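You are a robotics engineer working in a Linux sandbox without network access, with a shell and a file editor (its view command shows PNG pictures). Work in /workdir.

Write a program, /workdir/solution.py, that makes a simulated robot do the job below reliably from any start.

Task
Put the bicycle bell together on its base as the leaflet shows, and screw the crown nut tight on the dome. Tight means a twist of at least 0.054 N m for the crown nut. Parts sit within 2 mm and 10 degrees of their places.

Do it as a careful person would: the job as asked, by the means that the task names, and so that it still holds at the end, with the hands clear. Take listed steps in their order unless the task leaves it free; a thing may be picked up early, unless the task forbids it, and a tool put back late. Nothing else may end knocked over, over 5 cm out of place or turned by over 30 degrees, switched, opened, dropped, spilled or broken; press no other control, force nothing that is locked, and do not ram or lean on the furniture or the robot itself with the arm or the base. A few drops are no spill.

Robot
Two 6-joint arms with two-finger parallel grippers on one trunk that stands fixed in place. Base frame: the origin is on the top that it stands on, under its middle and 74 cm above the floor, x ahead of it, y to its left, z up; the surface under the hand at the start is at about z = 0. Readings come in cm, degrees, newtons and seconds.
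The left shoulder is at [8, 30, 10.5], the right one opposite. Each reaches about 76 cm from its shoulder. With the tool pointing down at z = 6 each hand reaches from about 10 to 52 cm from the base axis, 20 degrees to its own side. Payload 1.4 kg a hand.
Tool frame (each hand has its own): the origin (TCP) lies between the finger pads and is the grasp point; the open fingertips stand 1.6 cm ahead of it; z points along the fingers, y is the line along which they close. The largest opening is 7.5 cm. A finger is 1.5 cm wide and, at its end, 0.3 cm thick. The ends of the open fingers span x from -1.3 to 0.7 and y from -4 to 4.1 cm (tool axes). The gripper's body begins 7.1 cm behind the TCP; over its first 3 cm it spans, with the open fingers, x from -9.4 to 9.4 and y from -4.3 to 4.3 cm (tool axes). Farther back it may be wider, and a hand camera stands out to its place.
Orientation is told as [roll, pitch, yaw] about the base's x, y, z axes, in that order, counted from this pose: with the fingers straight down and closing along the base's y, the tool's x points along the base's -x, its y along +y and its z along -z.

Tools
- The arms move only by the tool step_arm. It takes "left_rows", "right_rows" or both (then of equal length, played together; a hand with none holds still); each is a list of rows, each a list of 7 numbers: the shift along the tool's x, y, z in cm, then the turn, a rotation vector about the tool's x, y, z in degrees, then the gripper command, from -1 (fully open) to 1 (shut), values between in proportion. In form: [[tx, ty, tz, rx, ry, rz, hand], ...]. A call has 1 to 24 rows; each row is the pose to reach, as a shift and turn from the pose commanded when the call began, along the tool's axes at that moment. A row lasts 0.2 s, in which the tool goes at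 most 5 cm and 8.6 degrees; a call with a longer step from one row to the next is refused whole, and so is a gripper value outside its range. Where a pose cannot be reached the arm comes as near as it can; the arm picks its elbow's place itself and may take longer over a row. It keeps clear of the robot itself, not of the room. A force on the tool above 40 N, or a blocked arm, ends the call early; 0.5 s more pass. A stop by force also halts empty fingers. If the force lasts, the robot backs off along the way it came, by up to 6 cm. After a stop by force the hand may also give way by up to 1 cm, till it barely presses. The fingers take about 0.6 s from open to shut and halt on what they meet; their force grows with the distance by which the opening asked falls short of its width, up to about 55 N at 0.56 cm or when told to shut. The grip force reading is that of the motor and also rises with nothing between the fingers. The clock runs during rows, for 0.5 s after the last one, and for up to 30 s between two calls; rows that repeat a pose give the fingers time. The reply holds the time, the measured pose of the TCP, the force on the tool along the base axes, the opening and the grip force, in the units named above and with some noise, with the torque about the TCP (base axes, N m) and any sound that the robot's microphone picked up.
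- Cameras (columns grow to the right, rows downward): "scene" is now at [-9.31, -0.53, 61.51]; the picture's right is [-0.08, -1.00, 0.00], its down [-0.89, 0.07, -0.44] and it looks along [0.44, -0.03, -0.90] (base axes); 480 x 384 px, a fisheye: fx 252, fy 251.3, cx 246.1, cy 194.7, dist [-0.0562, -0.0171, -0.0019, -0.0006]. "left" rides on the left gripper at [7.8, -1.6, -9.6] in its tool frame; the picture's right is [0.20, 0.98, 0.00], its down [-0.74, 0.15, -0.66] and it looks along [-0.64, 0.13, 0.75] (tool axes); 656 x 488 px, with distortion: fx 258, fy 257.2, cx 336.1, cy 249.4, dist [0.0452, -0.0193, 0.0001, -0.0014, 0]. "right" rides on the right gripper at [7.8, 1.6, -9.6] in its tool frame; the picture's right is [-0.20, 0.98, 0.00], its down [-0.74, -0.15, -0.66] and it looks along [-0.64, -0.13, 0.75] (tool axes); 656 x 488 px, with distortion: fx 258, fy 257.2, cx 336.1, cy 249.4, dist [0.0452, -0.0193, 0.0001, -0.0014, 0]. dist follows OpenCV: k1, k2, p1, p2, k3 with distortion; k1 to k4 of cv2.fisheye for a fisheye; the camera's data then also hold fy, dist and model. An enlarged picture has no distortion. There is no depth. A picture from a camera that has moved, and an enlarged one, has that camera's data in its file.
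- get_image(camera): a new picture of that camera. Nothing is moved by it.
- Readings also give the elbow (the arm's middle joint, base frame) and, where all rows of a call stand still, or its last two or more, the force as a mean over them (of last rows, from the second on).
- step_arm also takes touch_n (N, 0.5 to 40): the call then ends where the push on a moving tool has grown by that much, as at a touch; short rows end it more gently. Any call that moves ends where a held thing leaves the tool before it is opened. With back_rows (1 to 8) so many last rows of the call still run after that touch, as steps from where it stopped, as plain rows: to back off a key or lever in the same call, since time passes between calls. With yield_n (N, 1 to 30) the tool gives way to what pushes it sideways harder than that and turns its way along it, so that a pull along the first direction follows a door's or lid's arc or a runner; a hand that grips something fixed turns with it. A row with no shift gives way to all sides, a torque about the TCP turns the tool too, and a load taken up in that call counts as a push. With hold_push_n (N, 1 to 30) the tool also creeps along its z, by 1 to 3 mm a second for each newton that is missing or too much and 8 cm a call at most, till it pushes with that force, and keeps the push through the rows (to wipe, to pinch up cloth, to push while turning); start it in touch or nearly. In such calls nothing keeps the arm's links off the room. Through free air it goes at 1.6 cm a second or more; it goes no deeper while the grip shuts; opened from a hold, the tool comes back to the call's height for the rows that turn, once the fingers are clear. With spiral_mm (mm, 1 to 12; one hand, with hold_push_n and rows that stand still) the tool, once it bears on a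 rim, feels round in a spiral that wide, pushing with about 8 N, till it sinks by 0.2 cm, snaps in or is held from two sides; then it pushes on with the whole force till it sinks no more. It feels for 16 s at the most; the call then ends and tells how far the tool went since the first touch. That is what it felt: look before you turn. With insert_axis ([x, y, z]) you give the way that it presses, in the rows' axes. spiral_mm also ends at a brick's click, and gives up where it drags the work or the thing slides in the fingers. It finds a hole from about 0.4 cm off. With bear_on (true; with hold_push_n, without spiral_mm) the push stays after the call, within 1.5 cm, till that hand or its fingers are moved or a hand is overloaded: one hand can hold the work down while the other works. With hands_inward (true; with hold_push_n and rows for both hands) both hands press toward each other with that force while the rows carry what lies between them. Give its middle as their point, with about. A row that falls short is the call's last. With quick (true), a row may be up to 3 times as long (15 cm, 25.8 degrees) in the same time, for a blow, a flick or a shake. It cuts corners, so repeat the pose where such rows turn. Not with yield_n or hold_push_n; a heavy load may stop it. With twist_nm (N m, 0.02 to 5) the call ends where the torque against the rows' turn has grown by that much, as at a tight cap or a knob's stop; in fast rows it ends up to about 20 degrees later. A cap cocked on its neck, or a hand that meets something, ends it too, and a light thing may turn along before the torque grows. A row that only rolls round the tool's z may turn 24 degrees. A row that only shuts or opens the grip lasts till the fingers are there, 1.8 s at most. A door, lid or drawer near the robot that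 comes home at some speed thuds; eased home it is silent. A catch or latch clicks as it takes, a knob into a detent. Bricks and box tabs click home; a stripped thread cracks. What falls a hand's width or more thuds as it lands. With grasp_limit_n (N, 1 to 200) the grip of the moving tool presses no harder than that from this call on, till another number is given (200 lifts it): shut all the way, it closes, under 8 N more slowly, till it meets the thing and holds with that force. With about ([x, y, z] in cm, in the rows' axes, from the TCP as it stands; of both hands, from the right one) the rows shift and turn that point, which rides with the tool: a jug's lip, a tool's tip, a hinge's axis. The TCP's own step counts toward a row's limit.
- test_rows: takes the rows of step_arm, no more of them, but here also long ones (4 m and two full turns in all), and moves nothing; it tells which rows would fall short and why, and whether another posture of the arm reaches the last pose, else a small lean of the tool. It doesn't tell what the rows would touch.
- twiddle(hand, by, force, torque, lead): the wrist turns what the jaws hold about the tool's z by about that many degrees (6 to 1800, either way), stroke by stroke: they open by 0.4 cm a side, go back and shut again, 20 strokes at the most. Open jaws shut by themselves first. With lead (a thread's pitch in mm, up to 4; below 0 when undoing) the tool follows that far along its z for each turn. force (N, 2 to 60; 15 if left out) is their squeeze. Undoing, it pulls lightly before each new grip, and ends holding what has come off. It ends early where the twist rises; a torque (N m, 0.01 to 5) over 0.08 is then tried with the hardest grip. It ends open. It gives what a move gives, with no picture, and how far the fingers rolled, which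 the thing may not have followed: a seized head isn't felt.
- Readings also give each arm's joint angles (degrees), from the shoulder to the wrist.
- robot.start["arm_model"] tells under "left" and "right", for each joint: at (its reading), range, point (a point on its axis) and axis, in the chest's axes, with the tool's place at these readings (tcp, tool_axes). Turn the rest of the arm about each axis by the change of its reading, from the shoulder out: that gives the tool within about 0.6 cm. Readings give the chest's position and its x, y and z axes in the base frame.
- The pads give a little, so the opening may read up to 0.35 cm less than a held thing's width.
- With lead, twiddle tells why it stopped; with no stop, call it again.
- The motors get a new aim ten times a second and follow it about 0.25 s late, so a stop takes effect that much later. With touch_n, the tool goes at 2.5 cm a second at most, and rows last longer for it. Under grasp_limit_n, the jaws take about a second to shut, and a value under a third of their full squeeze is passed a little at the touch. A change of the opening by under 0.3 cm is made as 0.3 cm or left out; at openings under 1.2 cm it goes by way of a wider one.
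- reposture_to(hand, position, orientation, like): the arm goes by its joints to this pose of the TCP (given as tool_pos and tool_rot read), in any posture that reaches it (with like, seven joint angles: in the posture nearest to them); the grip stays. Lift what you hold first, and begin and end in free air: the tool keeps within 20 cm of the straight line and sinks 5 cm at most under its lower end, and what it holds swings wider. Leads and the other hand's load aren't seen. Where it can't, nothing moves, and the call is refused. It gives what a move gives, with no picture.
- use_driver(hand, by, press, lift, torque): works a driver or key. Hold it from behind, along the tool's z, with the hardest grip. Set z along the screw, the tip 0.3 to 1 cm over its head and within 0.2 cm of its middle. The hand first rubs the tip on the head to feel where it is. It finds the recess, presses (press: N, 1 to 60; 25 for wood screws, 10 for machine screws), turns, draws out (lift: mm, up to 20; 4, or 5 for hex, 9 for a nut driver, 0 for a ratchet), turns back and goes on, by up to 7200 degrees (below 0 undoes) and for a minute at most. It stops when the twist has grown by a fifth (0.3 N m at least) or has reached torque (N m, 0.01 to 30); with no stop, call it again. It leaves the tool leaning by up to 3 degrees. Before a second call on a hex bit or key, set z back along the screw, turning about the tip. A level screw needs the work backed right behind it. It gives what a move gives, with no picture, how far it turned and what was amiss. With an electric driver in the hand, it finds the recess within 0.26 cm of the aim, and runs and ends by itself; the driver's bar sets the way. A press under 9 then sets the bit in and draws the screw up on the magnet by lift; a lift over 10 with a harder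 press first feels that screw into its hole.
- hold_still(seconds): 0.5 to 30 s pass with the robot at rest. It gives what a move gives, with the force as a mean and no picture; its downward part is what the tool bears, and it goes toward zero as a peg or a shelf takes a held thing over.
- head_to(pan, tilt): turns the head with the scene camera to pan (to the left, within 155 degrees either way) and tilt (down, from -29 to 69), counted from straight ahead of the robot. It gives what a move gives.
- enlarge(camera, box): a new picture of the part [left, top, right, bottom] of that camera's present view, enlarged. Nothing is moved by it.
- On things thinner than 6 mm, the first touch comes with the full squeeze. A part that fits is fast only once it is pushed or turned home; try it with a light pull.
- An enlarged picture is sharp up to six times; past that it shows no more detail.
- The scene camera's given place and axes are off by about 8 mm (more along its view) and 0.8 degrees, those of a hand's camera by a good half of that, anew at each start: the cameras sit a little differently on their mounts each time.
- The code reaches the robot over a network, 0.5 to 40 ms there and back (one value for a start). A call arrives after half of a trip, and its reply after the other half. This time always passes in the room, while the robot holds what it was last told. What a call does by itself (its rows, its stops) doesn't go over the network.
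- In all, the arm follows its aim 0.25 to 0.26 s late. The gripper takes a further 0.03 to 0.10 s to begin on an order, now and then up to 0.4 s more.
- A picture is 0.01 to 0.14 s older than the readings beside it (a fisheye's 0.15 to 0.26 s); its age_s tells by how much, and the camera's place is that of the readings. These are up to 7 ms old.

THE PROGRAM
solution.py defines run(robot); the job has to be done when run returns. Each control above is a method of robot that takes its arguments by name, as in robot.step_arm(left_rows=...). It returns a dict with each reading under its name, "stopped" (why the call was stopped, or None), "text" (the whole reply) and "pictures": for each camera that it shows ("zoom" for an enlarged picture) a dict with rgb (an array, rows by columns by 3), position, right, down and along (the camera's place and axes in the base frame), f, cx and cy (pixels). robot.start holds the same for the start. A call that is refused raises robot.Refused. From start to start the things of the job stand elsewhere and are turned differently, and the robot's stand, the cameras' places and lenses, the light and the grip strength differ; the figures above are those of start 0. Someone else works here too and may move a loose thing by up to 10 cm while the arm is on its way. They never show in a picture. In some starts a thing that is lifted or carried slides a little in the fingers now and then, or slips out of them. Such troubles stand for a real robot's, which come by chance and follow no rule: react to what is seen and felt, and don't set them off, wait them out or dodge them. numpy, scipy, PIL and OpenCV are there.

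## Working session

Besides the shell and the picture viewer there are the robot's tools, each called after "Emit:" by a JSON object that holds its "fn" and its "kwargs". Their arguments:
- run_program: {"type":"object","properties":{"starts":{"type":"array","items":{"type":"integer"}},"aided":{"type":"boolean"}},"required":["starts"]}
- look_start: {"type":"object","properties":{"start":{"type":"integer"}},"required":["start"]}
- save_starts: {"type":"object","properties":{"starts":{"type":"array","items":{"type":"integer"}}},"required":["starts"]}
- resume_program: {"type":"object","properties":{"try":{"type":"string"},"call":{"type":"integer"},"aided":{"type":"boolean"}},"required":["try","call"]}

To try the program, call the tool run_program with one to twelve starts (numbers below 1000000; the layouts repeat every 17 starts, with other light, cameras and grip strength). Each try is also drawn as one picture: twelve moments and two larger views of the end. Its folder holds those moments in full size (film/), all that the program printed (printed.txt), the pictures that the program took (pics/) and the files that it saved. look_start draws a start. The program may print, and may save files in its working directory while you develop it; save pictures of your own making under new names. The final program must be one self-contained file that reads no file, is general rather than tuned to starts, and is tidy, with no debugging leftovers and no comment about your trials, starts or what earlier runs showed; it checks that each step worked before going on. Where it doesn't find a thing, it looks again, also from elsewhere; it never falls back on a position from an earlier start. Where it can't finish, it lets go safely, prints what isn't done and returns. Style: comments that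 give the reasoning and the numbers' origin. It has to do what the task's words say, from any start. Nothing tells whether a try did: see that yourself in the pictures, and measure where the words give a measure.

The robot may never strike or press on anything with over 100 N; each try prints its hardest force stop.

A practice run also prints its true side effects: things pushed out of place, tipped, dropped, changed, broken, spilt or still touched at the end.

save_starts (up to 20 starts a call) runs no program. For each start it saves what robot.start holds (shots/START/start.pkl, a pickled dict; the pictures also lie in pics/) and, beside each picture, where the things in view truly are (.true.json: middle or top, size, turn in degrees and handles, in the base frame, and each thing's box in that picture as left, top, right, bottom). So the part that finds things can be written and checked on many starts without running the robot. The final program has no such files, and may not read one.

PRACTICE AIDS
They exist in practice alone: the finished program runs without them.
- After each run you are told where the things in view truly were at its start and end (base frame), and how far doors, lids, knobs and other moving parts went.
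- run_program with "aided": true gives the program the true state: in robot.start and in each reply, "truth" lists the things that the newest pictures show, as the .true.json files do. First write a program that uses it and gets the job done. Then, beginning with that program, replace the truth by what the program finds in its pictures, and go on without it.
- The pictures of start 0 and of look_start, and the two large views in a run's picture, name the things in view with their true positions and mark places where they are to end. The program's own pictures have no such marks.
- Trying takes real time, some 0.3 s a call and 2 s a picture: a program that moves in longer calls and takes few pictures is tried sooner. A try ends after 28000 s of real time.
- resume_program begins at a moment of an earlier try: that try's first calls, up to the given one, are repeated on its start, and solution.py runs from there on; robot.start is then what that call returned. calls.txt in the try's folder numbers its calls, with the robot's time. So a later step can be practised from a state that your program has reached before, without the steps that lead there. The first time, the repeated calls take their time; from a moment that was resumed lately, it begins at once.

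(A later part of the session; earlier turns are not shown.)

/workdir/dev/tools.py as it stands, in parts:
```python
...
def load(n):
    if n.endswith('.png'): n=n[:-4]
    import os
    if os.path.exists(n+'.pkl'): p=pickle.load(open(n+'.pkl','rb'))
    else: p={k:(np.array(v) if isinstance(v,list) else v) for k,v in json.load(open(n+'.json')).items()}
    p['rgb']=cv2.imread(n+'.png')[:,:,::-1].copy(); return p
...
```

```bash
cd /workdir && cat src/50_room.py src/55_plan.py src/60_job.py dev/x3.py dev/x4.py dev/env.py
```

```text
# ----------------------------------------------------------------------------------------------
# What stands in the way, and how far a hand keeps from it.
# ----------------------------------------------------------------------------------------------

# The gripper's body with its camera, in the tool's axes: the given size, and 1.2 cm more to the sides.
BODY_LOW, BODY_HIGH = np.array([-9.4, -5.5, -15.0]), np.array([10.0, 5.5, -7.1])
ARM_RADIUS = 5.0


def outside(*beyond):
    """The distance from a convex body, given how far a point lies beyond each of its faces."""
    beyond = np.stack(beyond)
    return np.sqrt((np.maximum(beyond, 0) ** 2).sum(0)) + np.minimum(beyond.max(0), 0)


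def box_gap(points, low, high):
    return outside(*np.moveaxis(np.maximum(low - points, points - high), -1, 0))


def hand_gap(points, narrow, wide):
    """The distance of points, in the tool's axes, from a hand whose fingers move between two openings."""
    x, y, z = np.moveaxis(points, -1, 0)
    back, inner, outer = (np.interp(z, FINGER[:, 0], FINGER[:, k]) for k in (1, 2, 3))
    # The fingers' ends are said to reach x = 0.7; the factors allow for the slant of the back and outer faces.
    finger = outside(z - TIP, FINGER[0, 0] - z, x - 0.7, 0.75 * (back - x), narrow / 2 + inner - np.abs(y),
                     0.95 * (np.abs(y) - wide / 2 - outer))
    return np.minimum(finger, box_gap(points, BODY_LOW, BODY_HIGH))


def in_axes_of(poses, points):
    return ((points - poses[:, None, :3, 3]) @ poses[:, :3, :3]).astype(np.float32)


class Room:
    """The things around the hands, each as a cloud of points."""

    def __init__(self):
        # The mast of the head stands on the origin and leans back; its foot is a disc of 5 cm radius.
        self.clouds = {"mast": lathe([(5.5, 0), (5.5, 1.5), (3.0, 1.5), (3.0, 30)]).dots(1.0)}
        self.board = None

    def floor(self, points):
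        """The height of the board or the table under each point."""
        on_board = (np.abs(apply(inv(self.board), points)[..., :2]) < BOARD_HALF).all(-1)
        return np.where(on_board, BOARD_TOP - TABLE_TOP, 0.0)

    def cloud(self, without=None):
        return np.concatenate([points for name, points in self.clouds.items() if name != without])

    def headroom(self, tools, wide):
        """How far the hand's lowest corner is above the floor, for each pose."""
        ends = np.array([(x, y * side, z) for z, back, _, y in FINGER[-3:] for x in (back, FRONT) for side in (1, -1)])
        ends = ends + np.broadcast_to(wide, len(tools))[:, None, None] * np.sign(ends) * (0, 0.5, 0)
        body = np.broadcast_to(list(product(*zip(BODY_LOW, BODY_HIGH + UP))), (len(tools), 8, 3))
        corners = np.concatenate([ends, body], 1) @ tools[:, :3, :3].swapaxes(1, 2) + tools[:, None, :3, 3]
        return (corners[..., 2] - self.floor(corners)).min(1)

    def gaps(self, tools, narrow, wide, without=None):
        """For poses that lie close together, how far the fingers keep from all things; the body keeps 0.5 cm more."""
        points, tips = self.cloud(without), tools[:, :3, 3] + TIP * tools[:, :3, 2]
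        points = points[points[:, 2] > tips[:, 2].min() - 1.0]
        far = norm(points - tips.mean(0), axis=1)
        points = np.concatenate([points[far < 4.5], thinned(points[far < 24], 0.8)])
        narrow, wide = (np.broadcast_to(w, len(tools))[:, None].astype(np.float32) for w in (narrow, wide))
        gaps = []
        for k in range(0, len(tools), 100):
            seen = in_axes_of(tools[k:k + 100], points)
            gap = hand_gap(seen, narrow[k:k + 100], wide[k:k + 100]) - np.clip(-0.25 * (seen[..., 2] + 3), 0, 0.5)
            gaps.append(gap.min(1, initial=9.0))
        return np.concatenate(gaps)

    def arm_gaps(self, arm, angles):
        """How far the forearm and wrist keep from all things, for each set of joint angles."""
        joints = arm.chain.forward(angles)[1]
        spots = np.concatenate([joints[:, 2:5], (joints[:, 2:3] + joints[:, 3:4]) / 2], 1)
        return cKDTree(thinned(self.cloud(), 1.5)).query(spots)[0].min(1) - ARM_RADIUS

    def path_gap(self, arm, corners, load=None):
        """The least distance of hand, load and arm from all things, along straight lines in joint angles."""
        angles = np.concatenate([np.linspace(a, b, int(np.abs(b - a).max() / 1.0) + 3)
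                                 for a, b in zip(corners, corners[1:])])
        tools = arm.poses_at(angles)
        points = thinned(self.cloud(load and load[0].name), 0.5)
        seen = in_axes_of(tools, points[points[:, 2] > tools[:, 2, 3].min() - 6])
        gaps = np.minimum(hand_gap(seen, arm.width, max(arm.width, arm.opening)).min(1, initial=9.0),
                          np.minimum(self.headroom(tools, arm.width), self.arm_gaps(arm, angles)))
        if load:
            part, held = load
            gaps = np.minimum(gaps, box_gap(apply(inv(held), seen), part.dots.min(0), part.dots.max(0)).min(1, initial=9.0))
        # Where the path begins or ends close to something, it only has to come no closer.
        way = np.r_[0, np.cumsum(norm(np.diff(tools[:, :3, 3], axis=0), axis=1))]
        wanted = np.minimum(1.2, np.minimum(gaps[0] - 0.15 + 0.2 * way, gaps[-1] - 0.15 + 0.2 * (way[-1] - way)))
        return (gaps - wanted).min()


# ----------------------------------------------------------------------------------------------
# Choosing a hand, a grip and a way.
# ----------------------------------------------------------------------------------------------

TAKE_PLAY, RELEASE_PLAY = 0.7, 0.4  # how much wider than the part the fingers are before and after holding it


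class Plan:
    """A way to move a part: the arm, its grip in the part's frame, and the part's poses before and after."""

    def __init__(self, arm, grip, width, start, goal, merit):
        self.arm, self.grip, self.width, self.start, self.goal, self.merit = arm, grip, width, start, goal, merit


def rate_grips(room, arm, part, T, usable, play, lift):
    """How good each usable grip is, in each spin of the part at pose T; -inf where it can't be had.

    The hand has to reach that pose and one `lift` above it.
    """
    merits = np.full((len(part.grips), len(part.spins)), -np.inf)
    tools = (T @ part.spins)[None] @ part.grips[:, None]
    grip, spin = np.nonzero(usable[:, None] & (-tools[..., 2, 2] > np.cos(np.radians(43))))
    if not len(grip):
        return merits
    tools, widths = tools[grip, spin], part.widths[grip]
    angles = arm.angles_for(tools)
    leeway = np.minimum(arm.chain.leeway(angles), arm.chain.leeway(arm.angles_for(shifted(tools, UP * lift))))
    good = (leeway > 2.0) & (room.headroom(tools, widths + play) > 0.03)
    if not good.any():
        return merits
    grip, spin, tools, widths, angles, leeway = (a[good] for a in (grip, spin, tools, widths, angles, leeway))
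    # The fingertips may come close to what lies below them, but should keep off what lies beside them.
    low, beside, above = (room.gaps(shifted(tools, UP * h), widths, widths + play, part.name) for h in (0, 0.25, 1.2))
    beside = np.minimum(beside, above)
    lean = np.degrees(np.arccos(np.clip(-tools[:, 2, 2], -1, 1)))
    merit = 4.0 * np.minimum(beside, 0.25) + 0.04 * np.minimum(leeway, 12) - 0.015 * lean
    merits[grip, spin] = np.where((low > 0.02) & (beside > 0.04) & (room.arm_gaps(arm, angles) > 0), merit, -np.inf)
    return merits


def plan_move(room, arms, part, start, goal, lift, usable=None):
    """The best way to take the part from one pose to another with one grip, or None."""
    plans = []
    for arm in arms:
        taking = rate_grips(room, arm, part, start, np.ones(len(part.grips), bool) if usable is None else usable,
                            TAKE_PLAY, 1.5)
        putting = rate_grips(room, arm, part, goal, taking.max(1) > -np.inf, RELEASE_PLAY, lift)
        merits = taking.max(1) + putting.max(1) - part.flaws
        k = merits.argmax()
        if merits[k] > -np.inf:
            plans.append(Plan(arm, part.grips[k], part.widths[k], start @ part.spins[taking[k].argmax()],
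                              goal @ part.spins[putting[k].argmax()], merits[k]))
    return max(plans, key=lambda plan: plan.merit, default=None)


def within_reach(arm, T):
    """Joint angles for the pose, leaning the fingers outward about their tips as far as the wrist's limit asks."""
    tip = apply(T, TIP * UP)
    axis = unit(np.cross(tip - arm.chain.points[0], UP))
    angles = arm.angles_for([pose(tip, axis * lean) @ pose(-tip) @ T for lean in np.arange(0, 40, 1.5)])
    good = arm.chain.leeway(angles) > 1.0
    if not good.any():
        raise Trouble(f"the {arm.side} hand can't reach {np.round(tip, 1)}")
    return angles[good.argmax()]


def raised(arm, angles, height):
    """The posture with the shoulder turned up until the TCP is at that height; that never hits the wrist's limit."""
    options = angles - np.outer(np.arange(0, 60, 1.0), np.eye(6)[1])
    high = arm.poses_at(options)[:, 2, 3] >= height
    return options[high.argmax() if high.any() else -1]


def find_way(room, arm, goal, load=None):
    """Corners, in joint angles, of a free way to the goal posture: straight, or over the things between."""
    here, ways = arm.angles, [[goal]]
    for height in (7, 10, 13, 16, 19, 23):
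        ends = [within_reach(arm, shifted(T, UP * np.clip(height - T[2, 3], 0, 7))) for T in arm.poses_at([here, goal])]
        ways.append([ends[0], raised(arm, ends[0], height), raised(arm, ends[1], height), ends[1], goal])
        for way in ways[-2:] if height == 7 else ways[-1:]:
            if room.path_gap(arm, [here] + way, load) > 0:
                return way
    raise Trouble(f"the {arm.side} hand has no free way")


# ----------------------------------------------------------------------------------------------
# The job.
# ----------------------------------------------------------------------------------------------

def note(*words):
    pass


class Hold:
    """A part in a hand: `held` is its pose in the tool's axes."""

    def __init__(self, arm, part, held, width):
        self.arm, self.part, self.held, self.width = arm, part, held, width

    @property
    def place(self):
        return self.arm.tool @ self.held


class Job:
    def __init__(self, robot):
        self.robot, self.room, self.parts = robot, Room(), kit()
        self.arms = [Arm(robot, side) for side in ("left", "right")]
        self.bell = None
        self.places, self.fitted = {}, []  # each part's last known pose; the parts that are in

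    def other(self, arm):
        return self.arms[1 - self.arms.index(arm)]

    def set_bell(self, T):
        self.bell = self.room.board = T
        dots, pegs = BASE.dots(0.12), BOARD.dots(0.25)
        self.room.clouds["base"] = apply(T, np.r_[dots[dots[:, 2] > -0.3], thinned(dots, 0.4)])
        self.room.clouds["pegs"] = apply(T, pegs[pegs[:, 2] > BOARD_TOP + 0.1])

    def set_place(self, part, T):
        self.places[part] = T
        self.room.clouds[part.name] = apply(T, part.dots)

    def screens(self, near=None, without=None):
        """What may hide a thing from a camera: the fingers, and the parts near it."""
        solid = fingers(self.arms[0].width).at(self.arms[0].tool) + fingers(self.arms[1].width).at(self.arms[1].tool)
        for part, T in self.places.items():
            if part is not without and norm(T[:3, 3] - near) < 8:
                solid += part.solid.at(T)
        return solid

    def travel(self, arm, goal, load=None):
        if not arm.follow(find_way(self.room, arm, goal, load)):
            raise Trouble(f"the {arm.side} hand was stopped on its way")

    def park(self, arm):
        if np.abs(arm.angles - arm.chain.rest).max() > 2:
            self.travel(arm, arm.chain.rest)

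    def find_fingers(self, arm):
        """Learns where the camera sits on the hand, from the fingers in its picture."""
        arm.open_to(4.9)
        tool = arm.tool
        picture = arm.look(apply(tool, 0.6 * UP), 3.6)
        axes = picture.camera[:3, :3].T
        guesses = [shifted(tool, axes[2] * depth) for depth in (0, -0.6, 0.6, -1.2, 1.2)]
        fit = search([picture], fingers(arm.width), guesses, 1.5 * axes[:2], (0.5, 0.5, 0.5, 0.4, 0.15, 0.4))[0]
        note("fingers", arm.side, fit, tool)
        if fit.support < 0.55:
            return False
        arm.mount = inv(fit.T) @ picture.camera
        return True

    def sight(self, arm, height=0.5, span=3.6, unsure=False):
        """A picture of the base whose camera is placed by the base in it; the arm learns from it."""
        picture = arm.look(apply(self.bell, height * UP), span)
        if picture is None:
            raise Trouble(f"the base is out of the {arm.side} camera's view")
        screens, fit = self.screens(self.bell[:3, 3]), Fit(self.bell)
        if not unsure:
            fit = search([picture], BASE, [self.bell], flat(0.5), (0.3, 0.3, 0.3, 0.5, 0.5, 0.5), screens, tries=1)[0]
        if fit.support < 0.6:
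            guesses = [self.bell @ level(0, 0, z, yaw) for yaw in (0, -5, 5) for z in (0, -1, 1)]
            fit = search([picture], BASE, guesses, flat(4.0), (2, 2, 2, 6, 6, 6), screens)[0]
            fit = refine([picture], BASE, fit.T, (2, 2, 2, 6, 6, 6), screens, reaches=(5, 3))
        note("base", arm.side, fit, self.bell, [picture], BASE, screens)
        if fit.support < 0.5:
            raise Trouble("the base isn't where it was")
        arm.learn(self.bell, fit)
        picture.camera = self.bell @ inv(fit.T) @ picture.camera
        return picture

    def calibrate(self, arm):
        """Looks at the base from several sides, which shows what the arm's readings get wrong."""
        side = np.sign(arm.chain.points[0, 1])
        for x, y, z, yaw, pitch in ((-4, 12, 17, -45, -20), (-9, 4, 16, 0, -15), (0, 10, 16, -90, -15), (-4, 5, 14, -30, -5)):
            T = hand_pose(self.bell[:3, 3] * (1, 1, 0) + (x, side * y, z), side * yaw, pitch)
            self.travel(arm, within_reach(arm, T))
            self.sight(arm, -1.0, 7.0, unsure=True)

    def stand_by(self, arm):
        """Brings a hand to where its camera sees the cup from the side, clear of the other hand."""
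        side = np.sign(arm.chain.points[0, 1])
        T = hand_pose(self.bell[:3, 3] * (1, 1, 0) + (-1, side * 22, 15), -side * 90, -15)
        if norm(arm.tool[:3, 3] - T[:3, 3]) > 3:
            arm.opening = 7.5
            self.travel(arm, within_reach(arm, T))

    def seat_of(self, part):
        """Where the part belongs, given how those before it lie."""
        lever, spring, gear, link, rotor, ring, other_ring, dome, nut = self.parts
        if part is spring:
            hook = apply(inv(self.bell) @ self.places[lever], np.r_[LEVER_HOOK, 0])[:2]
            return self.bell @ level(*(hook + SPRING_PIN) / 2, 0.255, bearing(SPRING_PIN - hook))
        if part in (ring, other_ring):
            along = self.bell @ level(0, 0, ROTOR_DECK, yaw_of(inv(self.bell) @ self.places[rotor]))
            return along @ level(RING_PIN if part is ring else -RING_PIN, 0, 0)
        return self.bell @ {lever: level(*LEVER_PIN, 0), gear: level(*GEAR_PIN, 0),
                            link: level(*(LEVER_PIN + GEAR_PIN) / 2, 0.6, bearing(GEAR_PIN - LEVER_PIN)),
                            rotor: level(0, 0, 0, 90), dome: level(0, 0, 0.29), nut: level(0, 0, 2.43)}[part]

    def examine(self, arm, part, T, radius, doubt, yaws=(0,)):
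        """Fits a part that lies near pose T in a new picture of that hand's camera."""
        middle = apply(T, part.solid.middle())
        picture = arm.look(middle, 0.6 * part.solid.size() + radius)
        if picture is None:
            return Fit(T)
        screens = self.screens(middle, part)
        fit = search([picture], part.solid, [T @ level(0, 0, 0, yaw) for yaw in yaws], flat(radius), doubt, screens)[0]
        note("part", part.name, fit, T, [picture], part.solid, screens)
        return fit

    def take(self, part, plan):
        arm, T = plan.arm, plan.start
        self.park(self.other(arm))
        arm.opening = min(7.5, plan.width + 2.5)
        self.travel(arm, within_reach(arm, shifted(T @ plan.grip, 3 * UP)))
        fit = self.examine(arm, part, T, 1.5, (1, 1, 0.15, 1, 1, 5), (0, -4, 4, -8, 8))
        if fit.support < 0.5:
            raise Trouble(f"the {part.name} isn't where it was seen")
        T = fit.T
        for height in (1.0, 0.0):
            tool = shifted(T @ plan.grip, height * UP)
            arm.move(tool, opening=min(7.5, plan.width + TAKE_PLAY + height))
            arm.settle(tool, TIP * UP, 0.04 + 0.1 * height)
            fit = self.examine(arm, part, T, 0.25, (0.2, 0.2, 0.07, 0.7, 0.7, 2))
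            if fit.support > 0.45:
                T = fit.T
        arm.settle(T @ plan.grip, TIP * UP, 0.04)
        held = inv(arm.tool) @ T
        arm.grasp(20)
        note("grasped", arm.width, plan.width, offset(inv(plan.grip), held))
        arm.nudge(1.5 * UP, pace=0.5)
        if abs(arm.width - plan.width) > 0.4:
            raise Trouble(f"the {part.name} isn't in the hand")
        return Hold(arm, part, held, plan.width)

    def watch(self, arm, part, T, radius, lean=0.0):
        """Fits a part at the base, near pose T, in the pictures of both hands' cameras."""
        self.set_place(part, T)
        height = np.clip(apply(inv(self.bell) @ T, part.solid.middle())[2], 0.5, 2.2)
        span = 3.6 + (1.5 if part.name in ("bell dome", "crown nut") else 0)
        pictures = [self.sight(hand, height, span) for hand in (arm, self.other(arm))]
        screens = self.screens(T[:3, 3], part) + BASE.at(self.bell)
        turns = [np.zeros(3)] + ([*np.eye(3) * lean, *np.eye(3) * -lean] if lean else [])
        fit = search(pictures, part.solid, [turned(T, part.solid.middle(), turn) for turn in turns], np.eye(3) * radius,
                     (0.2, 0.2, 0.2, 2, 2, 2), screens, tries=len(turns) + 2)[0]
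        note("watch", part.name, fit, T, pictures, part.solid, screens)
        return fit

    def check_hold(self, hold, seat, radius=0.2, lean=0.0):
        """Measures anew how the part sits in the fingers; tells how far it is from its seat."""
        arm, part = hold.arm, hold.part
        fit = self.watch(arm, part, hold.place, radius, lean)
        if fit.support < 0.5:
            fit = self.watch(arm, part, hold.place, 0.7, 6.0)
        if fit.support < 0.4 or abs(arm.width - hold.width) > 0.4:
            raise Trouble(f"the {part.name} isn't in the fingers as it was")
        note("   at", offset(seat, fit.T), "in hand", offset(hold.place, fit.T), "lag", arm.reading[:3, 3] - arm.aim[:3, 3], arm.force, arm.width)
        hold.held = inv(arm.tool) @ fit.T
        return (apply(seat, part.holes) - apply(fit.T, part.holes))

    def line_up(self, hold, seat):
        """Brings the part's holes to just above the pins."""
        arm, part = hold.arm, hold.part
        above = shifted(seat, (part.rise + 0.12) * UP)
        arm.move(shifted(above, 0.1 * UP) @ inv(hold.held))
        for _ in range(5):
            arm.settle(above @ inv(hold.held), apply(hold.held, part.holes.mean(0)), 0.025)
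            miss = self.check_hold(hold, seat)
            if norm(miss[:, :2], axis=1).max() < 0.04 and tilt_of(inv(seat) @ hold.place) < 2.0:
                break

    def lower(self, hold, seat, height):
        """Lowers the part to that height above its seat, rubbing it round if it sticks. Tells whether it got there."""
        arm, part = hold.arm, hold.part
        miss = apply(seat, part.holes) - apply(hold.place, part.holes)
        for radius in (0, 0, 0.1, 0.17):
            arm.nudge(miss.mean(0) + height * UP, pace=0.3)
            if radius:
                arm.play([shifted(arm.aim, np.r_[step, 0]) for step in circle(radius, n=9, span=(0, 360))] + [arm.aim] * 2)
            miss = self.check_hold(hold, seat)
            if -miss[:, 2].min() < height + 0.1:
                return True
        return False

    def insert(self, hold, seat):
        arm, part = hold.arm, hold.part
        self.set_place(part, hold.place)
        above = shifted(seat, (self.bell[2, 3] + POST_TOP + 0.5 - seat[2, 3]) * UP)
        self.travel(arm, within_reach(arm, above @ inv(hold.held)), (part, hold.held))
        self.stand_by(self.other(arm))
        self.check_hold(hold, seat, 0.4, 3.0)
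        for _ in range(3):
            self.line_up(hold, seat)
            if self.lower(hold, seat, max(part.drop, part.rise - 0.3)):
                break
        else:
            raise Trouble(f"the {part.name} doesn't go on")
        for height in np.arange(part.drop, part.rise - 0.35, 0.6)[::-1]:
            if not self.lower(hold, seat, height):
                break

    def let_go(self, hold):
        arm = hold.arm
        arm.open_to(hold.width + RELEASE_PLAY)
        rise = self.bell[2, 3] + POST_TOP + 0.7 - apply(arm.tool, TIP * UP)[2]
        arm.follow([within_reach(arm, shifted(arm.tool, h * UP)) for h in np.linspace(0, max(rise, 1.5), 4)[1:]], pace=1.0)
import pickle,time
np.set_printoptions(precision=2,suppress=True,linewidth=200)
LOGF=open('log.txt','w'); NN=[0]
def log(*a): print(*a,file=LOGF,flush=True)
def bgr(pic,gamma=.7): return np.clip((pic.rgb/255)**gamma*255,0,255).astype(np.uint8)[:,:,::-1].copy()
def note(*w):
    if len(w)>2 and isinstance(w[2],Fit):
        f=w[2]; NN[0]+=1; log(f'#{NN[0]}',w[0],w[1],f'sup {f.support:.2f} n {f.count}',offset(w[3],f.T))
        if len(w)>4 and (w[0]!='base' or f.support<.6):
            for k,pic in enumerate(w[4]):
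                im=bgr(pic); P=visible_edges(pic,w[5],f.T,w[6],250)[2]
                for u in np.round(pic.pixels(apply(f.T,P))).astype(int): im[u[1],u[0]]=(0,255,0)
                cv2.imwrite(f'n{NN[0]:03d}_{k}.jpg',im,[1,93])
            pickle.dump(([(p.camera,p.f,p.centre,p.rgb.astype(np.uint8)) for p in w[4]] if 0 else [(p.camera,p.f,p.centre) for p in w[4]],w[1],f.T,w[3]),open(f'n{NN[0]:03d}.pkl','wb'))
    else: log(*w)
def truth(robot,name): return ([t for t in robot.start['truth'] if t['name']==name]+[None])[0]
def rpy_of(T): return Rotation.from_matrix(T[:3,:3]@FINGERS_DOWN).as_euler('xyz',degrees=True).round(0)
def run(robot):
    J=Job(robot); b=truth(robot,'bell base')['centre']; W=level(b[0],b[1],7.2); J.set_bell(W)
    def tp(n,z):
        x=truth(robot,n); return None if x is None else level(x['centre'][0],x['centre'][1],x['centre'][2]-z,x['yaw'])
    starts=[W@level(6.5,13.5,-5.5),tp('lever spring',.3),W@level(-1,13.5,-5.7),W@level(-1,8.5,-5.5),tp('rotor arm',.95),W@level(-6.2,-8.5,-5.5),W@level(-6.2,-13.5,-5.5),tp('bell dome',1.07),tp('crown nut',.5)]
    for p,s in zip(J.parts,starts):
        if s is not None: J.set_place(p,s)
    for a in J.arms: J.find_fingers(a)
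    for a in J.arms: J.calibrate(a); J.park(a)
    for p in J.parts:
        if p not in J.places: continue
        seat=J.seat_of(p); G=shifted(seat,p.drop*UP); use=None if 'nut' not in p.name else p.grips[:,2,2]<-.999
        pl=plan_move(J.room,J.arms,p,J.places[p],G,p.rise-p.drop+.3,use)
        if pl is None: log('NO PLAN',p.name); J.places.pop(p) if 'rotor' not in p.name else 0; continue
        log('PLAN',p.name,pl.arm.side,round(pl.merit,2),rpy_of(pl.start@pl.grip),rpy_of(pl.goal@pl.grip),apply(pl.grip,(0.06,0,TIP)))
        hold=J.take(p,pl); seat=shifted(pl.goal,-p.drop*UP); arm=pl.arm
        J.insert(hold,seat)
        if 'nut' in p.name:
            for k in range(4):
                r=J.robot.twiddle(hand=arm.side,by=720,force=15,torque=.07,lead=.7); log(r['text']); arm.read(r); arm.aim=arm.reading
                f=J.watch(arm,p,seat,.5); log('NUT',offset(seat,f.T))
                if r['stopped']: break
        J.let_go(hold); f=J.watch(arm,p,seat,.3,4); log('FINAL',p.name,offset(seat,f.T)); print(p.name,offset(seat,f.T)); J.set_place(p,f.T)
import sys,glob,pickle,json,time,os; sys.path.insert(0,'/workdir')
from mont import mont
for f in sorted(glob.glob('/workdir/src/*.py')): exec(compile(open(f).read(),f,'exec'))
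exec(open('/workdir/dev/tools.py').read()); exec(open('/workdir/dev/calib2.py').read())
np.set_printoptions(precision=3,suppress=True,linewidth=170)
def P_(n,camera=None):
    p=load(n)
    if 'dist' in p and p.get('model')!='fisheye':
        K=np.array([[p['f'],0,p['cx']],[0,p['fy'],p['cy']],[0,0,1.]]); p['rgb']=cv2.undistort(p['rgb'],K,np.array(p['dist'],float))
    return Picture(p,camera_pose(p) if camera is None else camera)
class Fake:
    def __init__(s,st): s.start=pickle.load(open(f'/workdir/shots/{st}/start.pkl','rb'))
_small={}
def noted(run,n):
    """pictures of note n of a run, with the cameras as the program had them"""
    cams,name,T,T0=pickle.load(open(f'{run}/n{n:03d}.pkl','rb'))[:4]
    if run not in _small:
        fs=sorted(glob.glob(run+'/pics/*_zoom.png')); _small[run]=(fs,np.array([cv2.resize((cv2.imread(f)/255.)**.7,(40,30),interpolation=cv2.INTER_AREA).ravel() if cv2.imread(f) is not None else 0 for f in fs]))
    fs,S=_small[run]; out=[]
    for k,c in enumerate(cams):
        im=cv2.resize(cv2.imread(f'{run}/n{n:03d}_{k}.jpg')/255.,(40,30),interpolation=cv2.INTER_AREA).ravel()
        out.append(P_(fs[np.abs(S-im).sum(1).argmin()],c[0]))
    return out,T,T0
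SURVEY=sorted(glob.glob('/workdir/runs/019_start*'))
def survey(d):
    out,TR=pickle.load(open(d+'/survey.pkl','rb')); pics=[]
    for n,(kind,data,cam) in enumerate(out):
        data=dict(data,rgb=cv2.imread(f'{d}/s{n:02d}.png')[:,:,::-1]); p=Picture(data,cam); p.kind=kind; p.data=data; pics.append(p)
    st=int(d.split('start')[1])%17
    for c in('scene','left','right'):
        for x in json.load(open(f'/workdir/shots/{st}/pics/000_{c}.true.json'))['things']: TR.setdefault(x['name'],x)
    b=TR['bell base']['centre']; return pics,TR,level(b[0],b[1],7.2)
def true_poses(TR,W):
    def tp(n,z):
        x=TR.get(n); return None if x is None else level(x['centre'][0],x['centre'][1],x['centre'][2]-z,x['yaw'])
    return [W@level(6.5,13.5,-5.5),tp('lever spring',.3),W@level(-1,13.5,-5.7),W@level(-1,8.5,-5.5),tp('rotor arm',.95),W@level(-6.2,-8.5,-5.5),W@level(-6.2,-13.5,-5.5),tp('bell dome',1.07),tp('crown nut',.5)]
```

```bash
cd /workdir && cat dev/x6.py dev/s3.py dev/tools.py mont.py dev/t2.py; ls runs/019_start102; cat shots/12/pics/000_scene.true.json | head -c 3000
```

```text
def run(robot):
    J=Job(robot); b=truth(robot,'bell base')['centre']; W=level(b[0],b[1],7.2); J.set_bell(W); out=[]; TR={t['name']:t for t in robot.start['truth']}
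    def keep(kind,data,camera,reply=None):
        n=len(out); cv2.imwrite(f's{n:02d}.png',data['rgb'][:,:,::-1]); out.append((kind,{k:v for k,v in data.items() if k!='rgb'},camera))
        for t in (reply or {}).get('truth',[]): TR.setdefault(t['name'],t)
    robot.head_to(pan=0,tilt=55); r=robot.get_image(camera='scene'); lens=r['pictures']['scene']; cam=camera_pose(lens); keep('lens',lens,cam,r)
    for kind,pt,span in [('wide',(38,0,0),30),('base',(b[0],b[1],3),15)]+[('tile',(x,b[1]+y,0),10) for x in(10,26,44) for y in(-21,0,21)]:
        r=robot.enlarge(camera='scene',box=box_around(lens,cam,pt,span)); d=r['pictures']['zoom']; keep(kind,d,camera_pose(d),r)
    for a in J.arms: J.find_fingers(a)
    for a in J.arms:
        side=np.sign(a.chain.points[0,1]); a.opening=7.5
        for x,y,yaw in ((-4,12,-45),(6,8,-80)):
            J.travel(a,within_reach(a,hand_pose((b[0]+x,b[1]+side*y,16),side*yaw,-5)))
            try: J.sight(a,-1,7,True)
            except Trouble as t: print(t)
            cam=a.tool@a.mount; ahead=unit(-a.tool[:3,0]*(1,1,0)); right=np.cross(ahead,UP)
            for u,v in ((5,-10),(5,10),(20,0)):
                box=box_around(a.lens,cam,cam[:3,3]*(1,1,0)+u*ahead+v*right,10)
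                if box is None: continue
                r=robot.enlarge(camera=a.side,box=box); d=r['pictures']['zoom']
                keep(a.side,d,cam,r)
        J.park(a)
    pickle.dump((out,TR),open('survey.pkl','wb'))
exec(open('/workdir/dev/env.py').read())
parts=kit(); C={}; views=[]; poses=[]; LT=[]
def make(q):
    return prism(np.array([(0,-q['w']),(q['l'],-q['w']),(q['l'],q['w']),(0,q['w'])]),-.1,0).at(pose((0,0,q['z']),(0,q['a_l']-90,0)))
par=dict(w=21.,l=29.7,z=.1,a_l=27.)
for d in SURVEY:
    pics,TR,W=survey(d); S=BASE+BOARD
    f=search([pics[2]],S,[W],flat(3),(2,2,1,.8,.8,1))[0]; f=refine(pics[1:3],S,f.T,(2,2,1,.8,.8,1),prior=W); print(d[-3:],round(f.support,2),offset(W,f.T),end=' ')
    for p in pics[1:12]: p.camera=W@inv(f.T)@p.camera
    L=TR['bell leaflet']; T=level(*L['centre'][:2],0,L['yaw']+90)@level(-9.65,0,0)
    f=search([pics[1]],make(par),[T],flat(3),(2,2,.01,.01,.01,3))[0]; print('leaflet',round(f.support,2),offset(T,f.T)[[0,1,5]]); views.append((pics[1],len(poses),None)); poses.append(f.T); LT.append(T)
    for part,T in zip(parts,true_poses(TR,W)):
        if T is None: continue
        for p in pics[3:]:
            c=p.pixels(apply(T,part.solid.middle()))
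            if not p.inside(c,35) or apply(inv(p.camera),T[:3,3])[2]<5: continue
            f=search([p],part.solid,[T],flat(.7),(.5,.5,.2,5,5,3),BASE.at(W),tries=2)[0]
            if f.support<.45 or f.count<60: continue
            top=part.dots[part.dots[:,2]>np.percentile(part.dots[:,2],40)]; rgb=p.read(p.pixels(apply(f.T,top)))+8
            k=int(p.f[0]/norm(T[:3,3]-p.camera[:3,3])*7)//2*2+1; bg=cv2.getRectSubPix(p.rgb,(k,k),tuple(map(float,c))); bg=np.median(bg.reshape(-1,3),0)+8
            m=np.median(rgb,0); C.setdefault(part.name,[]).append([np.median(np.log(rgb[:,0]/rgb[:,1])),np.median(np.log(rgb[:,2]/rgb[:,1])),np.log(m.mean()/bg.mean()),m.mean(),f.support,np.log(bg[0]/bg[1]),np.log(bg[2]/bg[1])])
    for name,P,p in (('block',[(-3.2,y,-3.6) for y in range(-3,4)],pics[2]),('board',[(x,y,-6.3) for x in(-8,2) for y in(-8,-5,5)],pics[2]),('table',[(-16,y,-7.2) for y in range(-10,10)],pics[1])):
        m=np.median(p.read(p.pixels(apply(W,P))),0)+8; C.setdefault(name,[]).append([np.log(m[0]/m[1]),np.log(m[2]/m[1]),0,m.mean()])
    p=pics[1]; m=np.median(p.read(p.pixels(apply(poses[-1],make(par).dots(2)))),0)+8; C.setdefault('leaflet',[]).append([np.log(m[0]/m[1]),np.log(m[2]/m[1]),np.log(m.mean()/(np.median(p.rgb)+8)),m.mean()])
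par=joint(make,par,list(par),views,poses,(.3,.3,.001,.001,.001,2),pdoubt=1)
print(np.mean([offset(a,b) for a,b in zip(LT,poses)],0))
for k,v in C.items(): print(k,len(v),*(np.percentile(v,q,axis=0).round(2) for q in(2,50,98)))
import numpy as np, cv2, pickle, json
def load(n):
    if n.endswith('.png'): n=n[:-4]
    import os
    if os.path.exists(n+'.pkl'): p=pickle.load(open(n+'.pkl','rb'))
    else: p={k:(np.array(v) if isinstance(v,list) else v) for k,v in json.load(open(n+'.json')).items()}
    p['rgb']=cv2.imread(n+'.png')[:,:,::-1].copy(); return p
def ray(p,uv):
    K=np.array([[p['f'],0,p['cx']],[0,p.get('fy',p['f']),p['cy']],[0,0,1.]]); uv=np.array(uv,float).reshape(-1,1,2)
    if p.get('model')=='fisheye': x=cv2.fisheye.undistortPoints(uv,K,np.array(p['dist'],float))[:,0]
    else: x=cv2.undistortPoints(uv,K,np.array(p.get('dist',np.zeros(5)),float))[:,0]
    d=x[:,:1]*p['right']+x[:,1:]*p['down']+p['along']; return d/np.linalg.norm(d,axis=1)[:,None]
def onz(p,uv,z):
    d=ray(p,uv); return p['position']+d*((z-p['position'][2])/d[:,2:])
def tri(obs):
    A=np.zeros((3,3));b=np.zeros(3)
    for p,uv in obs:
        d=ray(p,uv)[0];M=np.eye(3)-np.outer(d,d);A+=M;b+=M@p['position']
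    return np.linalg.solve(A,b)
import sys, cv2, numpy as np
def mont(files, out, cols=3, scale=1.0, label=True):
    ims=[cv2.imread(f) if isinstance(f,str) else f for f in files]
    if scale!=1: ims=[cv2.resize(i,None,fx=scale,fy=scale,interpolation=cv2.INTER_AREA if scale<1 else cv2.INTER_CUBIC) for i in ims]
    h=max(i.shape[0] for i in ims); w=max(i.shape[1] for i in ims)
    rows=(len(ims)+cols-1)//cols
    M=np.zeros((rows*h,cols*w,3),np.uint8)
    for k,i in enumerate(ims):
        r,c=divmod(k,cols); M[r*h:r*h+i.shape[0],c*w:c*w+i.shape[1]]=i
        if label and isinstance(files[k],str): cv2.putText(M,'/'.join(files[k].split('/')[-2:])[-40:],(c*w+3,r*h+12),0,0.4,(0,255,255),1)
    cv2.imwrite(out,M)
if __name__=='__main__':
    mont(sys.argv[4:],sys.argv[1],int(sys.argv[2]),float(sys.argv[3]))
exec(open('/workdir/dev/env.py').read())
t=time.time(); parts=kit(); print('kit',time.time()-t,[len(p.dots) for p in parts],[len(p.grips) for p in parts])
def rpy_of(T): return Rotation.from_matrix(T[:3,:3]@FINGERS_DOWN).as_euler('xyz',degrees=True).round(0)
for st in map(int,sys.argv[1:]):
    rb=Fake(st); arms=[Arm(rb,s) for s in('left','right')]; tr={}
    for c in('scene','left','right'):
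        for x in json.load(open(f'shots/{st}/pics/000_{c}.true.json'))['things']: tr[x['name']]=x
    b=tr['bell base']['centre']; W=level(b[0],b[1],7.2); room=Room(); room.board=W
    d=BASE.dots(.12); room.clouds['base']=apply(W,np.r_[d[d[:,2]>-.3],thinned(d,.5)]); room.clouds['board']=apply(W,BOARD.dots(.3)); room.clouds['board']=room.clouds['board'][room.clouds['board'][:,2]>1]
    def tp(n,z): 
        x=tr.get(n); return None if x is None else level(x['centre'][0],x['centre'][1],x['centre'][2]-z,x['yaw'])
    starts=[W@level(6.9,13.5,-5.5),tp('lever spring',.3),W@level(-1,13.5,-5.7),W@level(-1,8.5,-5.5),tp('rotor arm',.95),W@level(-6.2,-8.5,-5.5),W@level(-6.2,-13.5,-5.5),tp('bell dome',1.07),tp('crown nut',.5)]
    goals=[level(-1.3,0,0),level(.05,1.2,.255,9.1),level(.3,-1.38,0),level(-.5,-.69,.6,-40.8),level(0,0,0,90),level(0,1.6,1.3),level(0,-1.6,1.3),level(0,0,.29),level(0,0,2.43)]
    print('start',st,b)
    for p,s,g in zip(parts,starts,goals):
        if s is not None:
            t=time.time(); G=W@shifted(g,UP*p.drop); use=None if 'nut' not in p.name else p.grips[:,2,2]<-.999
            pl=plan_move(room,arms,p,s,G,p.rise-p.drop+.3,use)
            if pl is None: print('  ',p.name,'NONE',s[:3,3])
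            else: print('  ',p.name,pl.arm.side,round(pl.merit,2),'pick',rpy_of(pl.start@pl.grip),'place',rpy_of(pl.goal@pl.grip),'tip',apply(pl.grip,(0.06,0,TIP)).round(2),pl.width,round(time.time()-t,1),'s')
        room.clouds[p.name]=apply(W@g,p.dots)
calls.txt
film
film.png
log.txt
pics
printed.txt
s00.png
s01.png
s02.png
s03.png
s04.png
s05.png
s06.png
s07.png
s08.png
s09.png
s10.png
s11.png
s12.png
s13.png
s14.png
s15.png
s16.png
s17.png
s18.png
s19.png
s20.png
s21.png
s22.png
solution.py
survey.pkl
{"time_s": 0.0, "things": [{"name": "thumb lever", "centre": [38.7, 11.5, 2.2], "size": [2.7, 4.6, 1.0], "yaw": -90.0, "tilt": 0, "foot_top_z": [1.7, 2.7], "box": [113, 278, 122, 292]}, {"name": "lever spring", "centre": [41.8, -13.4, 1.2], "size": [3.2, 0.7, 0.6], "yaw": -153.0, "tilt": 0, "foot_top_z": [0.9, 1.5]}, {"name": "rotor arm", "centre": [25.0, 3.6, 1.9], "size": [4.3, 1.1, 1.9], "yaw": -158.0, "tilt": 0, "foot_top_z": [0.9, 2.8], "box": [148, 307, 160, 319]}, {"name": "bell dome", "centre": [31.6, -23.5, 1.1], "size": [5.8, 5.8, 2.2], "yaw": 118.0, "tilt": 0, "foot_top_z": [0.0, 2.2], "box": [217, 253, 237, 271]}, {"name": "crown nut", "centre": [42.9, -8.2, 1.4], "size": [1.4, 1.4, 1.0], "yaw": -7.0, "tilt": 0, "foot_top_z": [0.9, 1.9]}, {"name": "bell leaflet", "centre": [57.0, -9.3, 13.3], "size": [42.0, 19.3, 26.5], "yaw": -89.0, "tilt": 0, "foot_top_z": [0.0, 26.5], "box": [81, 139, 223, 277]}, {"name": "bell base", "centre": [33.0, -2.0, 5.7], "size": [11.2, 7.6, 9.5], "yaw": -90.0, "tilt": 0, "foot_top_z": [0.9, 10.4], "box": [138, 264, 182, 304]}, {"name": "bell board", "centre": [33.0, -2.0, 1.0], "size": [33.0, 20.0, 2.0], "yaw": -90.0, "tilt": 0, "foot_top_z": [0.0, 2.0], "box": [104, 237, 229, 346]}]}
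```

View /workdir/runs/019_start102/s01.png

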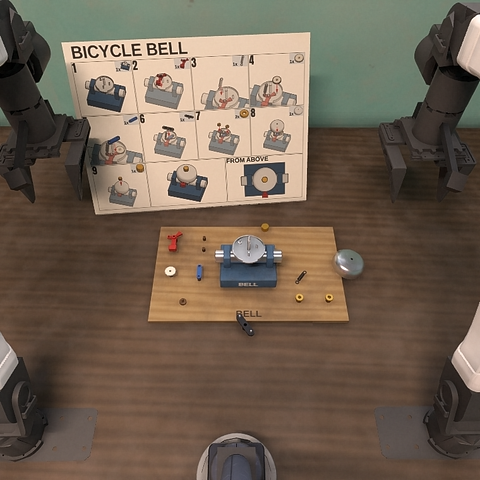

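```bash
cd /workdir && python3 mont.py pics/m.png 4 0.8 runs/019_start*/s01.png
```

```text
(no output)
```

View /workdir/pics/m.png

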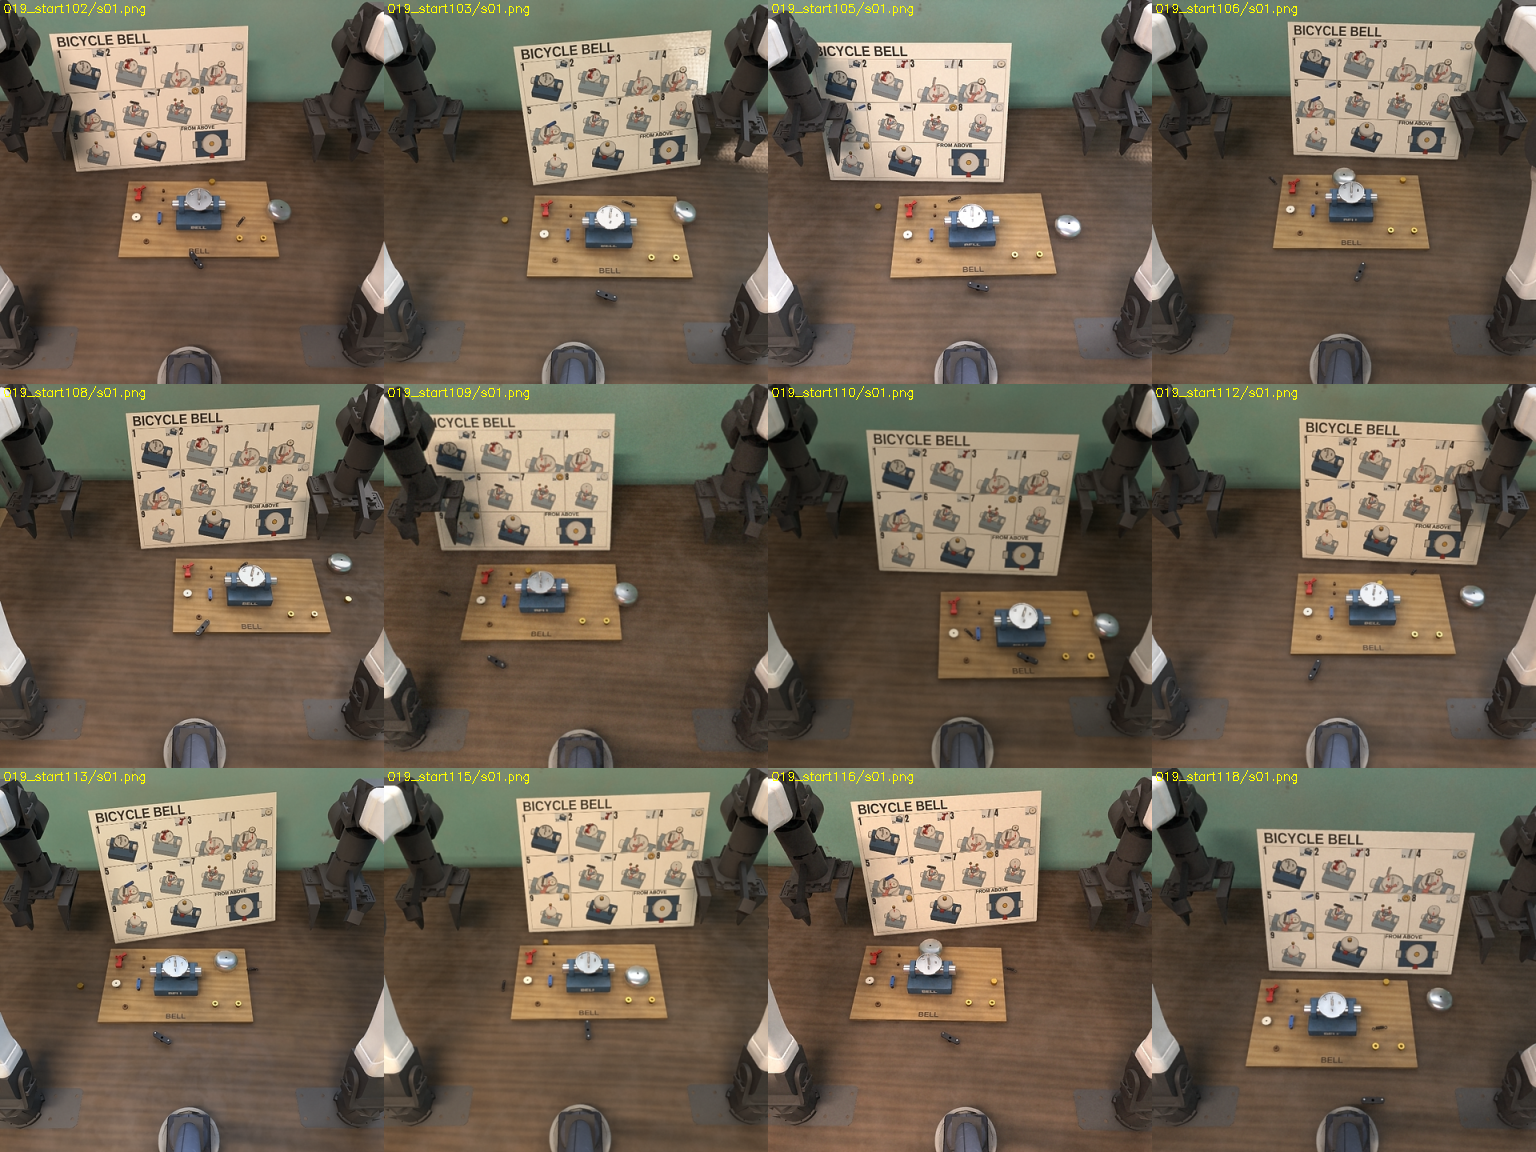

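```bash
cd /workdir && cat dev/x5.py; sed -n '/^def run/,$p' runs/018_start12/solution.py; cut -c1-260 runs/018_start12/log.txt | head -50; awk '{print $3}' runs/013_start12/calls.txt | cut -d'(' -f1 | sort | uniq -c | sort -rn | head -5; head -3 runs/013_start12/calls.txt | cut -c1-200; tail -2 runs/013_start12/calls.txt | cut -c1-200; python3 -c "
import pickle;s=pickle.load(open('shots/0/start.pkl','rb'));print(s['arm_model']['left'])"
```

```text
def run(robot):
    J=Job(robot); b=truth(robot,'bell base')['centre']; W=level(b[0],b[1],7.2); J.set_bell(W)
    A=J.arms[1]; J.find_fingers(A); J.calibrate(A); w=4.0; A.open_to(w)
    top=apply(W,(0,0,3.2)); yaw=-40; R=hand_pose((0,0,0),yaw)[:3,:3]
    def tool_for(p): return pose(top-R@np.array(p,float),R)   # post top at tool point p
    def probe(name,p0,d):
        d=np.array(d,float); T=tool_for(p0)
        A.follow([within_reach(A,shifted(T,UP*(TIP+.8-p0[2])))]); A.move(T); A.settle(T,UP*TIP,.05); lag0=A.reading[:3,3]-A.aim[:3,3]
        for k in range(14):
            A.nudge(-R@d*.12); lag=(A.reading[:3,3]-A.aim[:3,3]-lag0)@(R@d)
            if lag>.3: break
        pic=J.sight(A); tool=pic.camera@inv(A.mount); p=apply(inv(tool),top); ax=inv(tool)[:3,2]
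        log('PROBE',name,'h',round(TIP-p[2],2),'x',round(p[0],2),'u',round(abs(p[1])-A.width/2,2),'lag',round(lag,2),'F',A.force,'axis',ax)
        A.move(T); A.follow([within_reach(A,shifted(T,UP*(TIP+.8-p0[2])))])
    for h in (.25,.6,1.,1.4,1.8,2.15): probe('outer',(0,w/2+.2+.35+.35*h+.3,TIP-h),(0,-1,0))
    for h in (1.4,2.15): probe('outer back',(-.8*h+.1,w/2+.2+.35+.35*h+.3,TIP-h),(0,-1,0))
    for h in (.3,1.,2.1): probe('inner',(0,w/2-.6,TIP-h),(0,1,0))
    for h in (.25,1.,2.1): probe('front',(1.5,w/2+.15+.1*h,TIP-h),(-1,0,0))
    for h in (.25,.6,1.2,2.1): probe('back',(-1.6-.9*h,w/2+.15+.1*h,TIP-h),(1,0,0))
    for x in (-.3,.1,.45): probe('tip',(x,w/2+.15,TIP+.5),(0,0,-1))
def run(robot):
    def nut():
        r=robot.get_image(camera='right'); t=[x for x in r['truth'] if x['name'] in('crown nut','bell base','bell dome')]
        return [int(x['yaw']) for x in t]
    def turn(a,g=1):
        n=int(abs(a)/5)+1; return robot.step_arm(right_rows=[[0,0,0,0,0,a*k/n,g] for k in range(1,n+1)])
    robot.step_arm(right_rows=[[0,0,.72,0,0,0,.35]]*3)
    r=robot.step_arm(right_rows=[[0,0,0,0,0,0,1]]*3,grasp_limit_n=50); print(r['right_gripper_width'],r['right_grasp_force'])
    def probe(a):
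        r=turn(a); rs=[r]+[robot.step_arm(right_rows=[[0,0,0,0,0,0,1]]) for _ in range(4)]
        print(r['right_tool_rot'][2],round(np.mean([x['right_ft_torque'][2] for x in rs]),3),nut(),[l for l in r['text'].split('\n') if 'sound' in l or 'crack' in l] or '',end=' | ')
    for k in range(8): probe(-12)
    print()
    for k in range(17): probe(8)
    684 s
1 1.6 s step_arm
2 1.7 s enlarge
3 3.1 s step_arm
683 921.5 s enlarge
684 921.6 s enlarge
{'at': [0.23, 24.89, 0.0, 72.68, 82.32, 89.79, 0.28], 'range': [[-148.0, 173.0], [-88.0, 118.0], [0.0, 0.0], [2.0, 175.0], [-88.0, 88.0], [2.0, 178.0], [-118.0, 118.0]], 'point': [[6.0, 30.0, -4.09], [8.0, 29.99, 0.0], [8.0, 29.99, 0.0], [19.11, 29.95, 23.95], [44.19, 29.85, 26.67], [48.15, 29.83, 19.28], [44.21, 29.84, 15.74]], 'axis': [[0.0, 0.0, -1.0], [0.004, 1.0, 0.0], [0.0, 0.0, 0.0], [0.004, 1.0, 0.0], [0.004, 1.0, 0.0], [1.0, -0.004, 0.0019], [-0.0019, 0.0037, 1.0]], 'slides': [False, False, False, False, False, False, False], 'tcp': [39.83, 29.78, 2.63], 'tool_axes': [[-1.0, -0.0009, -0.0019], [-0.0009, 1.0, -0.0037], [0.0019, -0.0037, -1.0]]}cut: runs/018_start12/log.txt: No such file or directory
```

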